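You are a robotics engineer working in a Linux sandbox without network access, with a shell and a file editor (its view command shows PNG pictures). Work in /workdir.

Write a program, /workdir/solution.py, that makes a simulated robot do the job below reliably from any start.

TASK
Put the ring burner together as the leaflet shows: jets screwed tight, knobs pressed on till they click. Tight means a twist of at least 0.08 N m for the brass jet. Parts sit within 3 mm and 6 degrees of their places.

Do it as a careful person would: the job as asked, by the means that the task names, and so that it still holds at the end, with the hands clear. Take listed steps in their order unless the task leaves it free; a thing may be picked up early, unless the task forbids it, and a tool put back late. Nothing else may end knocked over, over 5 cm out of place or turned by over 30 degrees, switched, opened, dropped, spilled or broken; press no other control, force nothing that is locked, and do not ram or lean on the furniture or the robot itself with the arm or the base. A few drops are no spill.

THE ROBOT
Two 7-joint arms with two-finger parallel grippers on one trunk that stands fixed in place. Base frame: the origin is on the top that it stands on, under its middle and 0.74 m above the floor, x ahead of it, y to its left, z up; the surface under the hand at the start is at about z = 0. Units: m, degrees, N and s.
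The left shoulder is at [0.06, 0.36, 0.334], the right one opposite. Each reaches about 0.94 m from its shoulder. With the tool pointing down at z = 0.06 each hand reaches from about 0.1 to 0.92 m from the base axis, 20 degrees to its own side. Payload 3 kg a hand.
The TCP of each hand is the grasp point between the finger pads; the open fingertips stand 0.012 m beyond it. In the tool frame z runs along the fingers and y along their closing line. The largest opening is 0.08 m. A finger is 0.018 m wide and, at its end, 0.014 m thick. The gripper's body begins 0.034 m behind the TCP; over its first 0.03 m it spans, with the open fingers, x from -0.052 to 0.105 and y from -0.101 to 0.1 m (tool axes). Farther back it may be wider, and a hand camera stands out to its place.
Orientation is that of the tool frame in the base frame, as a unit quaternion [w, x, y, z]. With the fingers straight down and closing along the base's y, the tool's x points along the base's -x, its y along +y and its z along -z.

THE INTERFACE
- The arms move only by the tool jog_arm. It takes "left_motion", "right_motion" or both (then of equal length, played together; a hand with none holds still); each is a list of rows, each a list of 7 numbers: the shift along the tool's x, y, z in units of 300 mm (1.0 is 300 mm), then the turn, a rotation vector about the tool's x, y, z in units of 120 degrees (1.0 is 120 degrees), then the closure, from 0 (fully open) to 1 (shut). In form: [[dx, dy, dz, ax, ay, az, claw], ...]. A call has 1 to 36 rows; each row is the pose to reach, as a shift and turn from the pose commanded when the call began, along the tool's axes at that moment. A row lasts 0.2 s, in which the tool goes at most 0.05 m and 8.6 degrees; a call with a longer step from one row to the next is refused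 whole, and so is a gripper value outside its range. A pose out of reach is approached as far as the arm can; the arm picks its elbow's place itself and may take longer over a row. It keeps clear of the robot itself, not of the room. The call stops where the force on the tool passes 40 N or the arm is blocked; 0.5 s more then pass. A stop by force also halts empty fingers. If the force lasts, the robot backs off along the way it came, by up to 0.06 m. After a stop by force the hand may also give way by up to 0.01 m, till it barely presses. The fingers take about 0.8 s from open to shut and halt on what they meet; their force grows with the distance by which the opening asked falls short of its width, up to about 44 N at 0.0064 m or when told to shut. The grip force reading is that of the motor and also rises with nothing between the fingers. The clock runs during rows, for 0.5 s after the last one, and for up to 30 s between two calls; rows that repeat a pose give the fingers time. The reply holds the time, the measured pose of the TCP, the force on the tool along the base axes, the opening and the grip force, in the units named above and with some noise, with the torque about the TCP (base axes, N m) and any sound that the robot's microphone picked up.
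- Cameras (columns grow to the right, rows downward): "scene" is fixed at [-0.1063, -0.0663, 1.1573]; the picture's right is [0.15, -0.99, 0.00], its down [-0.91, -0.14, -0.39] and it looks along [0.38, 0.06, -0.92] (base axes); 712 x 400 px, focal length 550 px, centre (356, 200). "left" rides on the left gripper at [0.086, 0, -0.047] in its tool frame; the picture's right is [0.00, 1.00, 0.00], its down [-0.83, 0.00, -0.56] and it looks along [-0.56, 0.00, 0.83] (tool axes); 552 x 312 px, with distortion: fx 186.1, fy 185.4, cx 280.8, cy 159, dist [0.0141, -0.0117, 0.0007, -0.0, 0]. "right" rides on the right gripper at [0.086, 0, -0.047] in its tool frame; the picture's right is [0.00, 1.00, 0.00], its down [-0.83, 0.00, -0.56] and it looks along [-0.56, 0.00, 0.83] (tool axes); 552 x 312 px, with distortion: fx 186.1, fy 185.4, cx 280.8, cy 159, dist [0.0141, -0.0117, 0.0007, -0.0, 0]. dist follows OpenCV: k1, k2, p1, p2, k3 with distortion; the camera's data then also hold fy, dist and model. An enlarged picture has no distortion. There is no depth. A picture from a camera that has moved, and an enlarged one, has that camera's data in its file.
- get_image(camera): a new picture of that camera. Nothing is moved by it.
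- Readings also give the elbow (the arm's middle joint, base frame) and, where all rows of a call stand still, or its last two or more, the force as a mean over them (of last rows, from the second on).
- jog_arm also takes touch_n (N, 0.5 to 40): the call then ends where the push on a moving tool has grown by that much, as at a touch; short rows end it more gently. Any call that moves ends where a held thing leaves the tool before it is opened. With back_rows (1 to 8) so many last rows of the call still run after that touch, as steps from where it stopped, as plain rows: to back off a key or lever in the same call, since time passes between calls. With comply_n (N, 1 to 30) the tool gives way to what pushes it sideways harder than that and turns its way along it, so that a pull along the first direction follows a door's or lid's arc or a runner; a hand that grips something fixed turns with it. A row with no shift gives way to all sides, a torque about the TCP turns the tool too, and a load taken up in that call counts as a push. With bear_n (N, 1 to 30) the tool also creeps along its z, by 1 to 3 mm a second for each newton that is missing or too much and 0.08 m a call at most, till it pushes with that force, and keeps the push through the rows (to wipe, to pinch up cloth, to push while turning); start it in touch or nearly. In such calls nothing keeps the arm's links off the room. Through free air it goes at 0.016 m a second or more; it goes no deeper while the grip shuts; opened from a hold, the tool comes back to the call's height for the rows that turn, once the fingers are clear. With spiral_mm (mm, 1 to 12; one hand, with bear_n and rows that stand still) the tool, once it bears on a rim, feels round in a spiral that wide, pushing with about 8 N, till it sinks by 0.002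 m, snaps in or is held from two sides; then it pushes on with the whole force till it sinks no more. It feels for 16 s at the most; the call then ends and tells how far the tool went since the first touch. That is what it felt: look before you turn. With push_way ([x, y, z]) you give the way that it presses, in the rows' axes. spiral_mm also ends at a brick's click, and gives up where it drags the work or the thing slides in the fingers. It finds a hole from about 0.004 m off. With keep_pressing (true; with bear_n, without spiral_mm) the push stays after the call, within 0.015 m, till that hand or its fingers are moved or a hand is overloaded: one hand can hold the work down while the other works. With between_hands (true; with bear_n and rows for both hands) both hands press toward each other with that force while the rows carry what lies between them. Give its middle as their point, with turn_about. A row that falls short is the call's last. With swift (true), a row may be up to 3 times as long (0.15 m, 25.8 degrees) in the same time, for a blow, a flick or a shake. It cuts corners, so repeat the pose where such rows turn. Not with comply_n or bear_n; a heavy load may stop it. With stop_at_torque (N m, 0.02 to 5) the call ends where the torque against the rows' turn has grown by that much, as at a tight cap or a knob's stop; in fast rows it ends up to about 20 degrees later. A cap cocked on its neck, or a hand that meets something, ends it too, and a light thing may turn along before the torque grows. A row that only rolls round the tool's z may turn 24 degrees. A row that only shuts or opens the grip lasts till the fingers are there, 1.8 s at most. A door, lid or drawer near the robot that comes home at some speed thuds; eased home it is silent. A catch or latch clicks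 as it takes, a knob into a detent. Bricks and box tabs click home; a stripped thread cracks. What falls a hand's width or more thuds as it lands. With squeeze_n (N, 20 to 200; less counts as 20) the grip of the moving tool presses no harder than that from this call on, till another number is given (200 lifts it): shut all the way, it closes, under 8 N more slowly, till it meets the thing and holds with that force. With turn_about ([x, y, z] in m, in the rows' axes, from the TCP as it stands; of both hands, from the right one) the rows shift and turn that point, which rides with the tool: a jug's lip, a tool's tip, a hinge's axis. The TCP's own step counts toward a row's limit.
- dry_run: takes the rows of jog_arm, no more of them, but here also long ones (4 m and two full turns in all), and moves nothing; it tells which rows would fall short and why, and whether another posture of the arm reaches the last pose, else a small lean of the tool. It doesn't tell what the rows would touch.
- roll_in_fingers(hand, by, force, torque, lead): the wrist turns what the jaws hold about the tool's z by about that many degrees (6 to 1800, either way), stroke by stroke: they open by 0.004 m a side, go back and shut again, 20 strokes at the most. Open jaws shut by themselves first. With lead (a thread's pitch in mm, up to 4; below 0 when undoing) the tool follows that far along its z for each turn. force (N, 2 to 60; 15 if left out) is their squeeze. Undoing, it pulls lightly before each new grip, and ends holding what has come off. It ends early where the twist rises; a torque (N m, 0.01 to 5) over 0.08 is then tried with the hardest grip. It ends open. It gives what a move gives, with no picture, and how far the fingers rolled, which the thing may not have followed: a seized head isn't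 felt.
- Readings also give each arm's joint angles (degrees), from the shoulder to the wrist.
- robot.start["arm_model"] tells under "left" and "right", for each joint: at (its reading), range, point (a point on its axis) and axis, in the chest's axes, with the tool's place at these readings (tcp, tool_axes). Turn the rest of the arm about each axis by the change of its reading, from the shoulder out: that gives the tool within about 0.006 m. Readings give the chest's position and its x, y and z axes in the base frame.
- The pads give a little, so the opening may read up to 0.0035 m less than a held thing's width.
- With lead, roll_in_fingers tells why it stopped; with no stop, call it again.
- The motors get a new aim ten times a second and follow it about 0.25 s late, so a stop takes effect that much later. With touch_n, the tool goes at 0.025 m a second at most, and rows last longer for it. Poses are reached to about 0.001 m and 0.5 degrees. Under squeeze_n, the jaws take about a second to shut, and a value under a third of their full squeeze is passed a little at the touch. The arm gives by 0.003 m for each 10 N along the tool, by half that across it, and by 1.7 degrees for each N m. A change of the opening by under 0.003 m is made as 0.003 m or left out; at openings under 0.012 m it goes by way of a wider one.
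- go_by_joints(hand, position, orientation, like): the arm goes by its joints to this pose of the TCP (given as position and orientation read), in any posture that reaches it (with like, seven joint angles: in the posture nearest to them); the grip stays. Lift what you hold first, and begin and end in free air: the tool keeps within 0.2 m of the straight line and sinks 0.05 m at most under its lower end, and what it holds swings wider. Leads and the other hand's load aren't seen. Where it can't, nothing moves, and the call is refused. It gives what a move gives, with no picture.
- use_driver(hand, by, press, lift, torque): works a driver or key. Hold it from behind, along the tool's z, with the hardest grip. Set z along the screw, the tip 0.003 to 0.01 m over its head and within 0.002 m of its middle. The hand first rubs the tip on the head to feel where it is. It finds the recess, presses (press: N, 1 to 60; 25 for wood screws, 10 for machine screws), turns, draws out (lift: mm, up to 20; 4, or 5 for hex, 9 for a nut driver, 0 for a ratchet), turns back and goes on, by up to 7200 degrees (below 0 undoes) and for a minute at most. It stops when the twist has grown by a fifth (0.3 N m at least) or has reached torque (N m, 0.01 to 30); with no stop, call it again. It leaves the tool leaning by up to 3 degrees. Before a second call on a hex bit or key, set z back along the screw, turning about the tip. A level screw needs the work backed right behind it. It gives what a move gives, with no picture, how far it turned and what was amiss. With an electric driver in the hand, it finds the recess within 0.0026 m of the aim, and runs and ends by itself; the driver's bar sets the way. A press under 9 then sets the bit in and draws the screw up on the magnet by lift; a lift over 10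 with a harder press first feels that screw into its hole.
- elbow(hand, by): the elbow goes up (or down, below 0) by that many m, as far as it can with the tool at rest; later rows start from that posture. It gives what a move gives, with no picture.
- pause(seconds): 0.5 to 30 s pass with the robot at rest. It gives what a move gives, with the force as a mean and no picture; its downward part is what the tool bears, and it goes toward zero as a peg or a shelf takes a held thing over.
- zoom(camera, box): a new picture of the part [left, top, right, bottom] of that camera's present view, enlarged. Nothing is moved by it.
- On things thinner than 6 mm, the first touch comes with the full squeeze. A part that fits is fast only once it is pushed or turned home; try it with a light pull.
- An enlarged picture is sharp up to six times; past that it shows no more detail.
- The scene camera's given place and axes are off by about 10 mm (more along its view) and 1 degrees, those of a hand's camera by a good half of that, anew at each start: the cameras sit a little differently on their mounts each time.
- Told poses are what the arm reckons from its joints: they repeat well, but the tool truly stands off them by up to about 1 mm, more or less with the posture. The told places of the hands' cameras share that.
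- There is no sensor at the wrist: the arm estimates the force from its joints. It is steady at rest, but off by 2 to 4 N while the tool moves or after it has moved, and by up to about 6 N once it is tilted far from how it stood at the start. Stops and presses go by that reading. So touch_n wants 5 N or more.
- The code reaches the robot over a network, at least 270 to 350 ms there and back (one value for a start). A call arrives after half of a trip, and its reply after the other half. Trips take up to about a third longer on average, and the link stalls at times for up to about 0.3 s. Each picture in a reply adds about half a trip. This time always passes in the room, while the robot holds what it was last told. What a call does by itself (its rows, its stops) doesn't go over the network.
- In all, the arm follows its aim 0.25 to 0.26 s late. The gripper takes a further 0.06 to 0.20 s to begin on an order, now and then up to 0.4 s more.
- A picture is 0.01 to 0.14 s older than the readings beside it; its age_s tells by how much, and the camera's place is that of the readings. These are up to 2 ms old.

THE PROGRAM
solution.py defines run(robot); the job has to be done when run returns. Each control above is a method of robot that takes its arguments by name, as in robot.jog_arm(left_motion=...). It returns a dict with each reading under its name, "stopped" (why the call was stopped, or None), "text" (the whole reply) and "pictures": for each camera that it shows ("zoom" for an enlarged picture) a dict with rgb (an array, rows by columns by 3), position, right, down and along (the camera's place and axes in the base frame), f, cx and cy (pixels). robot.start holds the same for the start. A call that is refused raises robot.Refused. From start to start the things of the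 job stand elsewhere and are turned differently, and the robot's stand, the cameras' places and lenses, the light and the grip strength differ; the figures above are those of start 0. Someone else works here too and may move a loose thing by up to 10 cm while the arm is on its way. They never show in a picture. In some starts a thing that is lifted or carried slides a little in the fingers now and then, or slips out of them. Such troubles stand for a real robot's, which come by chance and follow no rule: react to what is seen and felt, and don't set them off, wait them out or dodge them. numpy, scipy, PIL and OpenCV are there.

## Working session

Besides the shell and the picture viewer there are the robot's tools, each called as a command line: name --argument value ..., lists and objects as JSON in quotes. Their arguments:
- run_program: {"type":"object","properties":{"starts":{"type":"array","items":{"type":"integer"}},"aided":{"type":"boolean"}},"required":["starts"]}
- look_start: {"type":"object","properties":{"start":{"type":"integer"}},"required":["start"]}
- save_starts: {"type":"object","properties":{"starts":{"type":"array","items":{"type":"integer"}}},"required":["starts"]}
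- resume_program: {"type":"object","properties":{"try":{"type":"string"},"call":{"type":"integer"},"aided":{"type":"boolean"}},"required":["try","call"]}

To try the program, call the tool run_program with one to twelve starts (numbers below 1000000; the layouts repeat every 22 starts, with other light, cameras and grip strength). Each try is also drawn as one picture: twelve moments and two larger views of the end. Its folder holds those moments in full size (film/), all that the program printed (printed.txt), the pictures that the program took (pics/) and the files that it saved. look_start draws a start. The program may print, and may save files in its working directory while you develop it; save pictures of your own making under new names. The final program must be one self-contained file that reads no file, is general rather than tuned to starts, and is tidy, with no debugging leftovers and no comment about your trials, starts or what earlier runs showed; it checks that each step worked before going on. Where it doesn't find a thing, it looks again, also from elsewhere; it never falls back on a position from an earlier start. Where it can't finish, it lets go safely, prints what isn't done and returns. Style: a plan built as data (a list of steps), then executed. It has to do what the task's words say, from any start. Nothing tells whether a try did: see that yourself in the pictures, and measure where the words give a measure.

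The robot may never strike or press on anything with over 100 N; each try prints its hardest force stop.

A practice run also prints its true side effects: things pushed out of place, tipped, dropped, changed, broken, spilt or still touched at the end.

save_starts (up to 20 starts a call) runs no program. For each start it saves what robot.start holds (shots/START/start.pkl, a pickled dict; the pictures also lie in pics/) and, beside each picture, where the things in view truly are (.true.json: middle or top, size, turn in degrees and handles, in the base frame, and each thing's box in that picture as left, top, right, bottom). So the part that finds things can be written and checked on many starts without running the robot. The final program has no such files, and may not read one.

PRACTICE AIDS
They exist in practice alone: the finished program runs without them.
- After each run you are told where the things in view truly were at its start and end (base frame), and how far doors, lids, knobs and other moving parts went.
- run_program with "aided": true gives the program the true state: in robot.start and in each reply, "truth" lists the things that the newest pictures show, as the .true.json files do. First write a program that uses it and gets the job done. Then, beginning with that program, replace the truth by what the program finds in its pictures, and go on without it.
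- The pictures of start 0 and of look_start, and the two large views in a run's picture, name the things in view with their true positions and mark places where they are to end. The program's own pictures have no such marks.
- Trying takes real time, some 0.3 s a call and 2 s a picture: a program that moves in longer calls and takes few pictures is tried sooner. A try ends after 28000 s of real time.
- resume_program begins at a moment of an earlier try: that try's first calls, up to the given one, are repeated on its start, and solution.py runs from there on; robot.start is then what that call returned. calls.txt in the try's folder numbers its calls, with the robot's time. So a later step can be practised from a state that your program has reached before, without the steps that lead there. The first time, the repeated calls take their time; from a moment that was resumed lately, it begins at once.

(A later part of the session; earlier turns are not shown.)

```bash
cd /workdir && cat src/i_job.py; cat hook.py mk.py tmp/t16.py dev.py
```

```text
# ---------------------------------------------------------------- doing the job

ATTEMPTS = 6
# Camera points for each arm, round by round, from which the whole table is looked over.
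SURVEYS = [([(0.31, y, 0.38) for y in (0.48, 0.24, 0.0)], [(0.31, y, 0.38) for y in (-0.64, -0.42, -0.2)]),
           ([(0.42, y, 0.36) for y in (0.56, 0.34, 0.12)], [(0.42, y, 0.36) for y in (-0.54, -0.32, -0.1)]),
           ([(0.24, y, 0.36) for y in (0.6, 0.1, -0.14)], [(0.24, y, 0.36) for y in (-0.6, -0.1, 0.14)])]
# Camera points in the frame's axes (mm) from which each camera is calibrated, and what they must take in.
CALIBRATION_EYES = [(-170, 0, 190), (-60, -130, 190), (-60, 130, 190), (60, 0, 210), (-60, 0, 230)]
CALIBRATION_SIGHTS = [(0, -85, 30), (0, 85, 30), (-155, -45, 40), (-155, 45, 40), (15, 0, 30)]


class Job:
    def __init__(self, robot, plan):
        self.room, self.plan = Room(robot), {step.name: step for step in plan}
        self.done = {}

    # ------------------------------------------------------------ looking

    def sweep(self, arm, eyes):
        views = []
        for eye in eyes:
            try:
                self.room.station(arm, np.array(eye), [(x, eye[1] + y, 0) for x in (0.09, 0.6) for y in (-0.2, 0.2)])
            except Setback as setback:
                print(f"A view is left out: {setback}.")
                continue
            views += [arm.look([(x + a, eye[1] + y + b, BOARD_TOP) for a in (-0.14, 0.14) for b in (-0.12, 0.12)], 0)
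                      for x in (0.21, 0.47) for y in (-0.1, 0.1)]
        return views

    def calibrate_cameras(self):
        frames, sights = [], apply(self.room.frame, np.array(CALIBRATION_SIGHTS) * MM)
        for arm in self.room.arms[::-1]:
            views = []
            for eye in CALIBRATION_EYES:
                self.room.station(arm, apply(self.room.frame, np.array(eye) * MM), sights)
                views.append(arm.look(sights, 0))
            frames.append(calibrate(arm, views, self.room.frame))
        self.room.frame = blend(*frames, [0.5])[0]

    def explain_known(self, views, *left_out):
        room = self.room
        for view in views:
            for shape, T in room.fixtures[1:] + [(LEAFLET, room.frame)] + view.hand:
                view.explain(shape, T, list(view.colours))
            for shape, colours in (BOARD, []), (FRAME, ["black"]), (FITTINGS, ["brass"]):
                view.explain(shape, room.frame, colours)
        for thing in room.things:
            if thing.T is not None and thing not in left_out:
                explain(views, thing.kind, thing.T)

    def take_stock(self):
        """Looks over the table until the frame and all parts that aren't fitted yet are found."""
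        room, views = self.room, []
        missing = Counter(step.kind for step in self.plan.values() if step.name not in self.done)
        for round_ in SURVEYS:
            fresh = [view for arm, eyes in zip(room.arms, round_) for view in self.sweep(arm, eyes)]
            if room.frame is None:
                room.frame = find_frame(fresh)
                if room.frame is None:
                    continue
                self.calibrate_cameras()
            if not views:
                room.things = list(self.done.values())
            self.explain_known(fresh)
            views += fresh
            for kind in filter(missing.get, KINDS.values()):
                for T in search(kind, missing[kind], views, TABLE, room.bodies()):
                    room.things.append(Thing(kind, T))
                    missing[kind] -= 1
                    if kind.shape is SUPPORT and T[2, 2] > 0.95 and all(apart(T, H)[0] > CELL for H in room.holders):
                        room.holders.append(resting(HOLDER, swing(T[:3, 2], Z) @ T[:3, :3], np.r_[T[:2, 3], BOARD_TOP]))
            if not any(missing.values()):
                return

    def spot(self, arm, thing):
        """Finds a loose part afresh from close by."""
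        shape, middle = thing.kind.shape, apply(thing.T, thing.kind.shape.middle)
        for border, reach in (12 * MM, 1), (90 * MM, 5):
            view = arm.look(apply(thing.T, shape.creases[0]), border)
            self.explain_known([view], thing)
            found = search(thing.kind, 1, [view], middle[:2] + CELL * square(reach), self.room.bodies(thing))
            if found:
                thing.T = found[0]
                return reach == 1
        thing.T = None
        raise Setback(f"the {thing.kind.name} is not where it was")

    def measure_held(self, arm):
        """Finds how the held part sits in the fingers."""
        kind, expected = arm.held.kind, arm.T @ arm.held_at
        view = arm.look(apply(expected, kind.shape.creases[0]), 12 * MM)
        prior = certainty((3, 0.4, 2), (1.5, 5, 0.5 if len(kind.turns) == 1 else 3), arm.T[:3, :3])
        fits = [fit(kind.shape, expected, [view], prior, reaches=reaches)[0]
                for reaches in ((2, 1.2, 0.7, 0.4), (8, 5, 3, 2, 1.2, 0.7, 0.4))]
        share, T = max(((agreement(kind.shape, T, [view])[0], T) for T in fits), key=lambda pair: pair[0])
        if share < 0.15:
            raise Setback(f"the {kind.name} can't be made out in the fingers")
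        arm.held_at = inverse(arm.T) @ T

    def measure_seat(self, arm, step):
        """Finds the step's seat from close by."""
        room, seat = self.room, self.room.frame @ step.seat
        views = [arm.look(apply(seat, step.kind.shape.creases[0]), border * MM) for border in (15, 90)]
        load = [(arm.held.kind.shape, arm.T @ arm.held_at)] if arm.held else []
        frame = fit(FRAME, room.frame, views, certainty(1, 0.15), room.bodies(FRAME) + load)[0]
        shifts = []
        for name in step.mates:
            mate, due = self.done[name], frame @ self.plan[name].seat
            T = fit(mate.kind.shape, pose(due[:3, 3], mate.T[:3, :3]), views, certainty((1, 1, 0.3), 0.2),
                    room.bodies(mate) + load)[0]
            shifts.append(T[:3, 3] - due[:3, 3])
        return shifted(pose((frame @ step.seat)[:3, 3], seat[:3, :3]), np.mean(shifts, axis=0) if shifts else 0)

    # ------------------------------------------------------------ handling

    def pick(self, step):
        """Takes the handiest part for the step; gives the arm, the planner and the tilt to set the part down at."""
        room, options, failure = self.room, [], None
        if any(thing.T is None for thing in room.things) or not self.loose(step.kind):
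            self.take_stock()
        for thing in self.loose(step.kind):
            planner = Planner(room, thing, room.frame @ step.seat)
            try:
                options.append((*planner.pick(), planner))
            except Setback as setback:
                failure = setback
        if not options:
            room.things = list(self.done.values()) + [Thing(thing.kind, None if thing.kind is step.kind else thing.T)
                                                      for thing in room.things if not thing.fitted]
            raise failure or Setback(f"no {step.kind.name} was found")
        move, aim, planner = min(options, key=lambda option: option[0].cost)
        for _ in range(5):
            arm = move.arm
            room.travel(arm, move.q, move.gap)
            sharp = self.spot(arm, planner.thing)
            move, aim = planner.pick()
            if sharp and self.close_to(arm, move):
                self.grasp(move, planner.thing)
                return arm, planner, aim
        raise Setback(f"the {step.kind.name} is not seen the same way twice")

    def loose(self, kind):
        return [thing for thing in self.room.things if thing.kind is kind and not thing.fitted and thing.T is not None]

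    @staticmethod
    def close_to(arm, move):
        distance, degrees = apart(arm.T, move.hover)
        return move.arm is arm and distance < 15 * MM and degrees < 12

    def grasp(self, move, thing):
        arm, width = move.arm, thing.kind.width * MM
        if abs(arm.gap - move.gap) > 2 * MM:
            arm.set_gap(move.gap)
        arm.glide(move.hover)
        arrived = arm.creep(move.final)
        if arrived:
            arm.trim(move.final)
            arm.set_gap(0)
        if not arrived or not width - 5 * MM < arm.gap < width + 2.5 * MM:
            arm.set_gap(move.gap)
            arm.glide(move.hover, 10 * MM)
            raise Setback(f"the fingers did not get round the {thing.kind.name}")
        arm.held, arm.held_at, thing.T = thing, inverse(arm.T) @ thing.T, None
        arm.glide(shifted(arm.T, 30 * MM * Z), 10 * MM)

    def let_go(self, arm, gap):
        """Opens the fingers and draws the hand back."""
        thing, arm.held = arm.held, None
        thing.T = arm.T @ arm.held_at
        arm.set_gap(gap)
        clear = shifted(arm.T, -22 * MM * arm.T[:3, 2])
        arm.glide(clear, 8 * MM)
        arm.glide(shifted(clear, max(40, thing.kind.entry - thing.kind.stop + 10) * MM * Z), 15 * MM)

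    def set_down(self, arm, planner, aim):
        """Puts the held part down on a free spot and looks how it has come to rest."""
        room, thing = self.room, arm.held
        self.measure_held(arm)
        spots = free_spots(room, thing.kind.shape, arm.T[:3, 3], room.bodies())
        move = planner.put_down(arm, arm.held_at, aim, spots, room.bodies())
        if move is None:
            raise Setback(f"there is no place to set the {thing.kind.name} down")
        room.travel(arm, move.q)
        planned = move.final @ arm.held_at
        self.measure_held(arm)
        floor = apply(planned, thing.kind.shape.skin())[:, 2].min()
        lowest = apply(move.final @ arm.held_at, thing.kind.shape.skin())[:, 2].min()
        arm.creep(shifted(move.final, (floor - lowest + 3 * MM) * Z))
        arm.creep(shifted(move.final, (floor - lowest - 0.3 * MM) * Z), MM)
        self.let_go(arm, move.gap)
        self.spot(arm, thing)

    def bring(self, arm, step):
        """Carries the held part to just over its seat; gives the move that seats it."""
        room, seat = self.room, self.room.frame @ step.seat
        for attempt in range(4):
            options = seatings(room, arm, step.kind, arm.held_at, room.frame @ step.seat, room.bodies())
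            if not options:
                raise Setback(f"the {step.kind.name} can't be seated in this grip")
            if attempt and self.close_to(arm, options[0]):
                final = shifted(options[0].final, seat[:3, 3] - (room.frame @ step.seat)[:3, 3])
                above = shifted(final, (step.kind.entry + 3) * MM * Z)
                arm.glide(shifted(final, options[0].hover[:3, 3] - options[0].final[:3, 3]))
                arm.glide(above, 8 * MM)
                arm.trim(above)
                return options[0]._replace(final=final)
            room.travel(arm, options[0].q)
            self.measure_held(arm)
            seat = self.measure_seat(arm, step)
        raise Setback(f"the {step.kind.name} does not keep still in the fingers")

    # ------------------------------------------------------------ fastening

    @staticmethod
    def short_of(arm, move):
        return (arm.T[2, 3] - move.final[2, 3]) / MM

    def lower(self, arm, step, move, depth):
        """Lowers the held part until it rests at most so many mm over its seat, feeling for the way in if need be."""
        arm.bear(-Z, 10, 1.2 + (step.kind.entry + 3) / 16)
        if self.short_of(arm, move) > depth:
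            arm.bear(-Z, 10, 1, spiral_mm=3)
        if self.short_of(arm, move) > depth:
            raise Setback(f"the {step.name} stays {self.short_of(arm, move):.0f} mm over its seat")

    def set_in(self, arm, step, move):
        self.lower(arm, step, move, step.kind.stop + 2)
        self.let_go(arm, move.gap)

    def slip_over(self, arm, step, move):
        end = shifted(move.final, step.kind.stop * MM * Z)
        arm.creep(shifted(move.final, (step.kind.entry - 12) * MM * Z), 2 * MM)
        if self.short_of(arm, move) > step.kind.entry - 10 or not arm.creep(end):
            self.lower(arm, step, move, step.kind.stop + 8)
        self.let_go(arm, move.gap)

    def screw(self, arm, step, move):
        self.lower(arm, step, move, 6.8)
        thing, tight = arm.held, False
        thing.T, arm.held = self.room.frame @ step.seat, None
        for _ in range(3):
            if not tight:
                reply = arm.call("roll_in_fingers", hand=arm.name, by=1800, force=15, torque=0.12, lead=1.0)
                tight = "rose to the torque" in reply["text"]
        arm.held = thing
        self.let_go(arm, max(arm.gap, move.gap))
        if not tight:
            raise Setback(f"the {step.name} did not come tight")

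    def press(self, arm, step, move):
        self.lower(arm, step, move, step.kind.entry - 2)
        clicked = any("click" in arm.bear(-Z, force, 2)["text"] for force in (20, 30))
        self.let_go(arm, move.gap)
        if not clicked:
            raise Setback(f"the {step.name} did not click")

    def check(self, arm, step, thing):
        """Looks whether the part sits on its seat."""
        shape, seat = step.kind.shape, self.measure_seat(arm, step)
        view = arm.look(apply(seat, shape.creases[0]), 15 * MM)
        bodies = self.room.bodies(thing)
        R = swing(thing.T[:3, 2], seat[:3, 2]) @ thing.T[:3, :3]
        fits = [fit(shape, pose(seat[:3, 3] + height * MM * Z, R), [view], certainty((0.7, 0.7, 3), 3), bodies)[0]
                for height in np.arange(0, step.kind.entry + 4, 5)]
        share, T = max(((agreement(shape, T, [view], bodies)[0], T) for T in fits), key=lambda pair: pair[0])
        thing.T = T if share > 0.2 else None
        if share <= 0.2 or np.linalg.norm(T[:3, 3] - seat[:3, 3]) > 2.5 * MM or angle(T[:3, 2], Z) > 4.5:
            raise Setback(f"the {step.name} does not sit right")
        thing.fitted, self.done[step.name] = True, thing

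    def fit_part(self, step):
        for _ in range(4):
            arm, planner, aim = self.pick(step)
            if aim is None:
                step.fasten(self, arm, step, self.bring(arm, step))
                return self.check(arm, step, planner.thing)
            self.set_down(arm, planner, aim)
        raise Setback(f"the {step.kind.name} can't be got into a grip that seats it")

    def carry_out(self, step):
        for attempt in range(ATTEMPTS):
            try:
                self.empty_hands()
                self.fit_part(step)
                return print(f"The {step.name} is in place.")
            except Setback as setback:
                print(f"The {step.name} needs another go: {setback}.")
        raise Setback(f"the {step.name} could not be fitted")

    def empty_hands(self):
        for arm in self.room.arms:
            if arm.held:
                step = next(step for step in self.plan.values() if step.kind is arm.held.kind and step.name not in self.done)
                self.room.rise(arm)
                self.set_down(arm, Planner(self.room, arm.held, self.room.frame @ step.seat), UPRIGHT)

    def withdraw(self):
        try:
            self.empty_hands()
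            for arm in self.room.arms:
                self.room.rise(arm)
        except Setback as setback:
            print(f"The hands could not withdraw: {setback}.")
# ---- dev hook (not part of the final program)
import base64, pickle, time, traceback, zlib
DEV = pickle.loads(zlib.decompress(base64.b85decode(DEVDATA)))
NAMES={'mixing tube':'tube','copper air collar':'collar','burner ring':'burner ring','centre burner cup':'cup','brass flame ring':'flame ring','brass flame cap':'flame cap','pan support':'pan support','brass jet':'jet'}
class D: n=0; t=0; truth=[]; views=[]; depth=0; f=open('log.txt','w'); job=None; cpu=time.process_time()
def log(*a): print(f'{D.n:4d} {D.t:6.1f} '+' '*D.depth+' '.join(map(str,a)),file=D.f,flush=True)
def f3(v): return '('+' '.join(f'{x*1000:.1f}' for x in v)+')'
def fT(T): return 'None' if T is None else f3(T[:3,3])+f' t{angle(T[:3,2],Z):.1f}'
class Spy:
    def __init__(s,r): s.r=r; s.start=r.start; s.Refused=r.Refused
    def __getattr__(s,name):
        def call(**k):
            D.n+=1
            try: rep=getattr(s.r,name)(**k)
            except s.Refused as e: log('REFUSED',name,e); raise
            D.t=rep.get('time',D.t)
            if rep.get('truth'): D.truth=rep['truth']
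            if name not in('zoom','dry_run'):
                h=k.get('hand') or ('left' if 'left_motion' in k else 'right')
                opt={a:(np.round(b,2).tolist() if a=='push_way' else b) for a,b in k.items() if a not in('left_motion','right_motion','hand','position','orientation','like')}
                w,*xyz=rep[h+'_orientation']; R=Rotation.from_quat([*xyz,w]).as_matrix()
                extra=[l for l in rep['text'].split('\n') if not any(l.startswith(p) for p in("head pan","left joints","right joints",'left_','right_','time','chest','truth'))]
                log('.',name[:4],h[0],len(k.get(h+'_motion',[])) or '',opt or '',f3(rep[h+'_position']),f't{angle(R[:,2],-Z):.0f}','F',np.round(rep[h+'_contact_force']).astype(int).tolist(),f"g{rep[h+'_finger_gap']*1000:.1f}",rep['stopped'] or '',' '.join(extra)[:400])
            return rep
        return call
def versus(kind,T):
    tt=[x for x in D.truth if isinstance(x,dict) and NAMES.get(x['name'])==kind.name]
    if T is None or not tt: return ''
    m=apply(T,kind.shape.middle); b=min(tt,key=lambda x:np.linalg.norm(m-x['centre']))
    return f"err {f3(m-b['centre'])} true tilt {b['tilt']}" if np.linalg.norm(m-b['centre'])<0.04 else 'no truth near'
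def note(tag,arm,kind,T):
    D.views.append(dict(n=D.n,tag=tag,hand=arm.name,T=arm.T,q=arm.q,gap=arm.gap,mount=arm.mount,kind=kind.name,pose=T,frame=D.job.room.frame,held=arm.held and (arm.held.kind.name,arm.held_at),
        things=[(t.kind.name,t.T,t.fitted) for t in D.job.room.things],holders=list(D.job.room.holders),oq=D.job.room.other(arm).q,truth=D.truth))
    pickle.dump(D.views,open('views.pkl','wb'))
def trace(cls,name,after=None):
    raw=cls.__dict__[name]; fn=getattr(cls,name)
    def w(*a,**k):
        log('>',name,*[x.name for x in a if isinstance(x,Step)]); D.depth+=1; r=None; t=time.process_time()
        try: r=fn(*a,**k); return r
        except Setback as e: log('! '+str(e)); raise
        finally:
            D.depth-=1
            if after:
                try: after(r,*a[1:])
                except Exception as e: log('hook',repr(e))
            if time.process_time()-t>8: log('< cpu',name,round(time.process_time()-t))
    setattr(cls,name,w)
def a_spot(r,arm,th): log('= spot',r,fT(th.T),versus(th.kind,th.T)); note('spot',arm,th.kind,th.T)
def a_held(r,arm): T=arm.T@arm.held_at; log('= held',f3(arm.held_at[:3,3]),np.degrees(arm.held_at[:3,2]).round(1),versus(arm.held.kind,T)); note('held',arm,arm.held.kind,T)
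def a_seat(r,arm,step): log('= seat off',f3(r[:3,3]-(D.job.room.frame@step.seat)[:3,3])); note('seat',arm,step.kind,r)
def a_check(r,arm,step,th): log('= check',th.T is not None and f3(th.T[:3,3]-(D.job.room.frame@step.seat)[:3,3]),fT(th.T),versus(th.kind,th.T)); note('check',arm,th.kind,th.T)
def a_plan(r,*a): r and log('= plan',r[0].arm.name,f'cost {r[0].cost:.1f} aim {r[1]} final',f3(r[0].final[:3,3]),f'tilt {np.degrees(np.arcsin(r[0].final[2,0])):.0f} gap {r[0].gap*1000:.0f}')
for n,a in dict(take_stock=None,spot=a_spot,measure_held=a_held,measure_seat=a_seat,grasp=None,let_go=None,set_down=None,bring=None,lower=None,check=a_check,fit_part=None).items(): trace(Job,n,a)
trace(Planner,'pick',a_plan)
real_run=run
def run(robot):
    t0=time.time(); key=tuple(np.round(robot.start['left_position'],3))+tuple(np.round(robot.start['right_position'],3)); c=DEV.get(key); spy=Spy(robot); init=Job.__init__; carry=Job.carry_out
    def new_init(s,*a):
        init(s,*a); D.job=s
        if c and CACHE:
            for arm in s.room.arms: arm.mount=c['mount'][arm.name]
            s.room.frame=c['frame']
            for name,Ts in c['found'].items():
                for T in Ts:
                    s.room.things.append(Thing(KINDS[name],T))
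                    if name=='pan support': s.room.holders.append(resting(HOLDER,swing(T[:3,2],Z)@T[:3,:3],np.r_[T[:2,3],BOARD_TOP]))
    def new_carry(s,step):
        if c and c['s'] in ONLY and not any(w in step.name for w in ONLY[c['s']]): return
        if time.time()-t0>LIMIT: raise Setback('dev time limit')
        try: carry(s,step)
        except Setback as e:
            if not GO_ON: raise
            print('GIVEN UP',step.name,e)
    Job.__init__=new_init; Job.carry_out=new_carry
    try: real_run(spy)
    except Exception: print(traceback.format_exc()[-900:]); log(traceback.format_exc())
    print(f'real {time.time()-t0:.0f} cpu {time.process_time()-D.cpu:.0f} sim {D.t:.0f} calls {D.n}')
"""python mk.py 'python settings' : builds solution.py with the dev hook"""
import sys,pickle,zlib,base64,numpy as np,dev,os
dev.load(globals(),'a')
if not os.path.exists('data/keys.pkl'):
    K={}
    for s in range(22):
        st=pickle.load(open(f'data/survey{s}.pkl','rb'))['start']; K[s]=tuple(np.round(st['left_position'],3))+tuple(np.round(st['right_position'],3))
    pickle.dump(K,open('data/keys.pkl','wb'))
K=pickle.load(open('data/keys.pkl','rb')); assert len(set(K.values()))==22; C={}
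for s in range(22):
    m={h:pickle.load(open(f'data/mount{s}{h}.pkl','rb')) for h in('left','right')}
    C[K[s]]=dict(s=s,mount={h:m[h][0] for h in m},frame=blend(m['left'][1],m['right'][1],[.5])[0],found=pickle.load(open(f'data/found{s}.pkl','rb')))
s=dev.source()+f"\n\nDEVDATA={base64.b85encode(zlib.compress(pickle.dumps(C)))!r}\nCACHE=True; GO_ON=True; ONLY={{}}; LIMIT=3000\n"+open('hook.py').read()+'\n'+'\n'.join(sys.argv[1:])+'\n'
compile(s,'solution.py','exec'); open('solution.py','w').write(s); print('built',len(s))
exec(open('/workdir/vdev.py').read())
def world(s):
    r,arms,V,tr,Fs=calibrated(s,['none']); job=Job(r,build_plan()); room=job.room; room.arms=list(arms.values()); room.frame=blend(*Fs.values(),[.5])[0]
    for a in room.arms: a.q=Room.parked(a); a.T=a.links.tool(a.q)
    for name,Ts in pickle.load(open(f'data/found{s}.pkl','rb')).items():
        for T in Ts:
            room.things.append(Thing(KINDS[name],T))
            if name=='pan support': room.holders.append(resting(HOLDER, swing(T[:3, 2], Z) @ T[:3, :3], np.r_[T[:2, 3], BOARD_TOP]))
    return job,room
if __name__=='__main__':
  for s in map(int,sys.argv[1:]):
    job,room=world(s); print('==',s,len(room.things))
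    for step in job.plan.values():
        t=time.time(); opts=[]
        for th in job.loose(step.kind):
            try: opts.append((*Planner(room,th,room.frame@step.seat).pick(),th))
            except Setback as e: print('   no way',th.T[:3,3].round(3),round(angle(th.T[:3,2],Z)))
        if not opts: print(step.name,'FAIL'); th=job.loose(step.kind)[0]
        else:
            m,aim,th=min(opts,key=lambda o:o[0].cost)
            print(f'{step.name:14s} {m.arm.name:5s} aim {aim} cost {m.cost:.1f} at {th.T[:3,3].round(3)} tilt {angle(th.T[:3,2],Z):.0f} tooltilt {angle(m.final[:3,2],-Z):.0f} gap {m.gap*1000:.0f} {time.time()-t:.1f}s',flush=True)
        th.T=room.frame@step.seat; th.fitted=True
"""dev helpers: load modules into one namespace; python dev.py [extra files] builds solution.py"""
import glob,pickle,sys,time,json
def source(upto='z'):
    return '\n\n'.join(open(f).read().rstrip('\n')+'\n' for f in sorted(glob.glob('/workdir/src/*.py')) if f.split('/')[-1][0]<=upto)
def load(g,upto='z'):
    for f in sorted(glob.glob('/workdir/src/*.py')):
        if f.split('/')[-1][0]<=upto: exec(compile(open(f).read(),f,'exec'),g)
    g['np'].set_printoptions(precision=4,suppress=True,linewidth=200)
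def montage(out,ims,cols):
    import numpy as np,cv2
    H=max(i.shape[0] for i in ims);W=max(i.shape[1] for i in ims)
    M=np.zeros(((len(ims)+cols-1)//cols*H,cols*W,3),np.uint8)
    for k,i in enumerate(ims): M[k//cols*H:k//cols*H+i.shape[0],k%cols*W:k%cols*W+i.shape[1]]=i
    cv2.imwrite(out,M[:,:,::-1])
if __name__=='__main__':
    s=source()+''.join('\n\n'+open(f).read() for f in sys.argv[1:])
    compile(s,'solution.py','exec'); open('/workdir/solution.py','w').write(s); print(len(s.splitlines()),'lines')
```

```bash
cd /workdir && cat vdev.py lg vw ed.py fake.py; cat tmp/t10.py; tail -30 tmp/o1; tail -30 tmp/o2; ps aux | grep python | head
```

```text
import sys; sys.path.insert(0,'/workdir')
import dev,pickle,time,types; dev.load(globals())
class Rb:
    class Refused(Exception): pass
def mkview(p,arms):
    p=dict(p); p['rgb']=cv2.imdecode(p['rgb'],1) if p['rgb'].ndim<3 else p['rgb']; a=arms[p['hand']]; a.T,a.q,a.gap=p['T'],p['q'],p['gap']
    v=View(p,a); v.rgb=p['rgb']; v.tag=p['tag']; v.p=p; return v
def survey(s,tags=None):
    d=pickle.load(open(f'/workdir/data/survey{s}.pkl','rb')); r=Rb(); r.start=d['start']; arms={h:Arm(r,h) for h in('left','right')}
    return r,arms,[mkview(p,arms) for p in d['log'] if tags is None or p['tag'] in tags],d['truth']
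def bright(im,sc=1):
    im=(255*np.clip(im/np.percentile(im,99.5),0,1)**0.75).astype(np.uint8)
    return cv2.resize(im,None,fx=sc,fy=sc,interpolation=cv2.INTER_CUBIC) if sc!=1 else im
def overlay(v,items,sc=2,bodies=()):
    im=bright(v.rgb,sc).copy()
    for sh,T,*c in items:
        p,t=sh.edges(apply(inverse(T),v.eye)); P=apply(T,p); P=P[v.sees(P,bodies)]; u=(v.project(P)+0.5)*sc-0.5
        for a in np.round(u).astype(int): im[a[1]:a[1]+1+(sc>2),a[0]:a[0]+1+(sc>2)]=c[0] if c else (0,255,0)
    return im
def crop(v,sh,T,size=300,extra=(),bodies=()):
    m=apply(T,sh.middle); c=v.project(m); r=sh.radius*v.scale(m)*1.25
    sc=int(max(1,min(6,round(size/2/r)))); im=overlay(v,[(sh,T),*extra],sc,bodies); c=(np.clip(c,0,v.size)*sc).astype(int)+size; im=cv2.copyMakeBorder(im,size,size,size,size,cv2.BORDER_CONSTANT)
    return im[c[1]-size//2:c[1]+size//2,c[0]-size//2:c[0]+size//2].copy()
def fy(tr): return [t for t in tr if t['name']=='burner frame'][0]['centre'][1]
def vec(T): return np.r_[T[:3,3]*1000,np.degrees(spin_vector(T[:3,:3]))].round(2)
def tune(make,par,free,obs,reaches=(1.5,1.0,0.7,0.5,0.4),sig=1.0):
    """obs: list of dict(views,T,prior,expected,bodies). refines named dims (mm) of make(**par)"""
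    par=dict(par)
    def alledges(sh,eye):
        f=[(apply(s.at,p),t@s.at[:3,:3].T) for s in sh.solids+sh.bores for p,t in [s.creases(0.2*MM)]]
        return joined(f)
    for reach in reaches:
        sh=make(**par); alts=[]
        for k in free:
            q=dict(par); q[k]+=0.05; alts.append(make(**q))
        base=alledges(sh,None); tb=cKDTree(np.c_[base[0],base[1]*2e-3])
        fine=[alledges(a,None) for a in alts]; trees=[cKDTree(np.c_[p,t*2e-3]) for p,t in fine]
        n=len(free); A=np.eye(n)/sig**2; B=np.zeros(n); rs=[]
        for o in obs:
            T,_=fit(sh,o['T'],o['views'],o['prior'],o.get('bodies',()),o.get('expected'),reaches=(reach,)); o['T']=T
            H=np.zeros((6+n,6+n)); g=np.zeros(6+n); H[:6,:6]=o['prior']
            if o.get('expected') is not None: g[:6]=-o['prior']@offset(sh,T,o['expected'])
            for v in o['views']:
                P,Tn=v.outline(sh,T,o.get('bodies',()))
                if len(P)<13: continue
                i,e,w,sl=v.matches(sh,T,(P,Tn),reach*MM); J=np.zeros((len(i),6+n)); J[:,:3]=sl; J[:,3:6]=np.cross((P[i]-sh.middle)@T[:3,:3].T,sl)
                eye=apply(inverse(T),v.eye); F=np.c_[P,Tn*2e-3]; oncrease=tb.query(F)[0]<0.25*MM
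                for k,a in enumerate(alts):
                    j=trees[k].query(F)[1]; D=fine[k][0][j]-P; tt=fine[k][1][j]
                    if not oncrease.all():
                        c=[(apply(s.at,p),t@s.at[:3,:3].T) for s in a.solids for p,t in s.contours(apply(s.back,eye),sh.step)]
                        if c:
                            cp,ct=joined(c); j=cKDTree(cp).query(P[~oncrease])[1]; D[~oncrease]=cp[j]-P[~oncrease]; tt[~oncrease]=ct[j]
                    D-=tt*np.sum(D*tt,1)[:,None]; D[np.linalg.norm(D,axis=1)>0.12*MM]=0
                    J[:,6+k]=np.sum((D[i]@T[:3,:3].T)*sl,1)/0.05
                H+=J.T@(J*w[:,None]); g+=J.T@(w*e); rs.append((np.sum(w*e**2),w.sum()))
            K=H[6:,:6]@np.linalg.inv(H[:6,:6]); A+=H[6:,6:]-K@H[:6,6:]; B+=g[6:]-K@g[:6]
        x=np.linalg.solve(A,B)*1.3
        for k,d in zip(free,x): par[k]=round(float(par[k]+d),2)
        rs=np.sum(rs,0); print(reach,'rms',round(np.sqrt(rs[0]/rs[1]),3),'w',round(rs[1]),' '.join(f'{k}={par[k]}' for k in free),flush=True)
    return par

def calibrated(s,tags=None):
    r,arms,V,tr=survey(s,tags); Fs={}
    for h,a in arms.items(): a.mount,Fs[h]=pickle.load(open(f'/workdir/data/mount{s}{h}.pkl','rb'))
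    return r,arms,V,tr,Fs
def closeups():
    r,arms,V,tr,Fs=calibrated(0,['none']); out={}
    for run in ('006','009'):
        for p in pickle.load(open(f'/workdir/runs/{run}_start0/log.pkl','rb')):
            if p['f']<200: continue
            p=dict(p,T=np.eye(4),q=Room.parked(arms[p['hand']])); out.setdefault(p['tag'],[]).append(mkview(p,arms))
    return out,Fs

import json,glob
def records(run,s):
    R=pickle.load(open(f'/workdir/runs/{run}_start{s}/views.pkl','rb'))
    for r in R: r['dir']=f'/workdir/runs/{run}_start{s}'; r['s']=s
    return R
def replay(r,back=0):
    """(job,arm,view) of a logged record; back: an earlier picture at the same pose"""
    rb=Rb(); rb.start=pickle.load(open(f'/workdir/data/survey{r["s"]%22}.pkl','rb'))['start']; job=Job(rb,build_plan()); room=job.room; arm=room.arms[r['hand']=='right']
    arm.T,arm.q,arm.gap,arm.mount=r['T'],r['q'],r['gap'],r['mount']; room.other(arm).q=r['oq']; room.frame=r['frame']; room.holders=r['holders']
    room.things=[Thing(KINDS[k],T,f) for k,T,f in r['things']]
    if r['held']: arm.held=Thing(KINDS[r['held'][0]],None); arm.held_at=r['held'][1]
    zs=[int(l.split()[0]) for l in open(r['dir']+'/calls.txt') if 'zoom' in l]; fs=sorted(glob.glob(r['dir']+'/pics/*_zoom.json'),key=lambda f:int(f.split('/')[-1].split('_')[0]))
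    f=fs[sum(z<=r['n'] for z in zs)-1-back]; p=json.load(open(f)); p['rgb']=cv2.imread(f[:-4]+'png')[:,:,::-1].copy()
    v=View(p,arm); v.rgb=p['rgb']; return job,arm,v
def sheet(recs,out,cols=3,sc=1,plain=False):
    ims=[]
    for r in recs:
        job,arm,v=replay(r,1 if r['tag']=='seat' else 0)
        im=overlay(v,[(KINDS[r['kind']].shape,r['pose'])] if r['pose'] is not None and not plain else [],sc).copy()
        cv2.putText(im,f"{r['s']}:{r['n']} {r['tag']} {r['kind']}",(4,14),0,0.5,(255,255,0)); ims.append(im)
    dev.montage(out,ims,cols)
#!/bin/bash
# lg run start from to : compact log
awk -v a=${3:-0} -v b=${4:-99999} '$1>=a && $1<=b' runs/$1_start$2/log.txt | sed 's/ *\(left\|right\) joints allow[^]]*\]//; s/(the readings are from after the stop); the commanded pose is now the measured one//; s/stopped (\(left\|right\) hand): //g; s/head pan[^]]*\]//; s/  */ /g; s/^ //' | grep -v '> pick\|> measure\|> spot' | cut -c1-${W:-190}
#!/usr/bin/env python
# vw run start:n start:n ...  (n = call numbers, or a tag)
exec(open('/workdir/vdev.py').read())
recs=[]
for a in sys.argv[2:]:
    if ':' not in a: continue
    s,w=a.split(':'); recs+=[r for r in records(sys.argv[1],int(s)) if str(r['n']) in w.split(',') or r['tag'] in w.split(',')]
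sheet(recs[:12],'/workdir/tmp/v.png',2 if len(recs)<5 else 3,plain='plain' in sys.argv)
def sub(f,a,b):
    f='/workdir/src/'+f+'.py' if '.' not in f else f
    s=open(f).read(); assert s.count(a)==1,(f,a,s.count(a)); open(f,'w').write(s.replace(a,b))
def cut(f,a,b,new):
    """replace from a up to (not including) b; b None = to the end"""
    f='/workdir/src/'+f+'.py' if '.' not in f else f
    s=open(f).read(); assert s.count(a)==1,(f,a,s.count(a)); i=s.index(a); j=len(s) if b is None else s.index(b,i+1); open(f,'w').write(s[:i]+new+s[j:])
"""kinematic stand-in for the robot (dev only)"""
import pickle,numpy as np
class Fake:
    class Refused(Exception): pass
    def __init__(s,g,start):
        s.g=g; s.start=pickle.load(open(f'/workdir/shots/{start}/start.pkl','rb')); s.r=dict(s.start); s.calls=[]
        import json; s.start['truth']=json.load(open(f'/workdir/shots/{start}/pics/000_scene.true.json'))['things']
        s.L={h:g['Linkage'](s.start['arm_model'][h],s.start['chest position']) for h in('left','right')}
    def q(s,h): return np.radians(s.r[h+'_joint angles'])*s.L[h].signs
    def put(s,h,q):
        T=s.L[h].tool(q); x=s.g['Rotation'].from_matrix(T[:3,:3]).as_quat()
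        s.r.update({h+'_position':T[:3,3],h+'_orientation':[x[3],*x[:3]],h+'_joint angles':np.degrees(q*s.L[h].signs)}); return dict(s.r)
    def go_by_joints(s,hand,position,orientation,like): s.calls.append('J'); return s.put(hand,np.radians(like)*s.L[hand].signs)
    def jog_arm(s,**k):
        s.calls.append('G'); h='left' if 'left_motion' in k else 'right'; q=s.q(h); T=s.L[h].tool(q); g=s.g
        for r in np.array(k[h+'_motion'],float):
            n=s.L[h].trace(q,[T@g['pose'](r[:3]*.3,g['spin'](np.radians(r[3:6]*120)))])
            if n is None: break
            q=n[-1]; s.r[h+'_finger_gap']=(1-r[6])*0.08
        return s.put(h,q)
    def dry_run(s,**k): return {'text':'every row is in reach'}
    def zoom(s,camera,box): return {'pictures':{'zoom':s.start['pictures'][camera]}}
exec(open('/workdir/vdev.py').read())
NAMES={'mixing tube':'tube','copper air collar':'collar','burner ring':'burner ring','centre burner cup':'cup','brass flame ring':'flame ring','brass flame cap':'flame cap','pan support':'pan support','brass jet':'jet'}
for s in map(int,sys.argv[1:]):
    r,arms,V,tr,Fs=calibrated(s,['survey']); job=Job(r,build_plan()); room=job.room; room.arms=list(arms.values()); room.frame=blend(*Fs.values(),[.5])[0]
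    t=time.time(); job.sweep=lambda arm,eyes:[v for v in V if v.arm is arm] if eyes in SURVEYS[0] else []
    SURVEYS[1:]=[]; job.take_stock(); res={}; out=[]
    for th in room.things:
        kind=th.kind; T=th.T; res.setdefault(kind.name,[]).append(T)
        tt=[x for x in tr if NAMES.get(x['name'])==kind.name]; m=apply(T,kind.shape.middle); b=min(tt,key=lambda x:np.linalg.norm(m-x['centre']),default=None); a=angle(T[:3,2],Z)
        if b and np.linalg.norm(m-b['centre'])<0.03:
            if np.linalg.norm(m-b['centre'])>0.004 or abs(a-b['tilt'])>7: out.append(f"{kind.name} {np.linalg.norm(m-b['centre'])*1000:.1f}mm t{a:.0f}/{b['tilt']}")
        elif kind.name not in('jet','knob') or a>100 or (kind.name=='jet' and 3<a<80): out.append(f"{kind.name} ?{m.round(3)} t{a:.0f}")
    print(s,len(room.things),f'{time.time()-t:.0f}s',' | '.join(out),flush=True)
    pickle.dump(res,open(f'data/found{s}.pkl','wb'))
0 19 159s collar 2.2mm t0/25
1 19 161s 
2 19 168s pan support 5.2mm t5/0
3 19 145s pan support 4.6mm t1/0
4 19 135s 
5 19 317s cup 4.0mm t20/12
6 19 260s 
7 19 154s 
8 19 173s 
9 19 145s 
11 19 151s 
12 19 162s 
13 19 139s 
14 19 160s 
15 19 151s 
16 19 305s collar 8.1mm t19/0
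17 19 269s 
18 19 158s 
19 19 176s jet ?[ 0.389 -0.13   0.018] t102
20 19 154s 
agent     4696  0.0  0.0   4320  2632 ?        S    23:01   0:00 grep python
```

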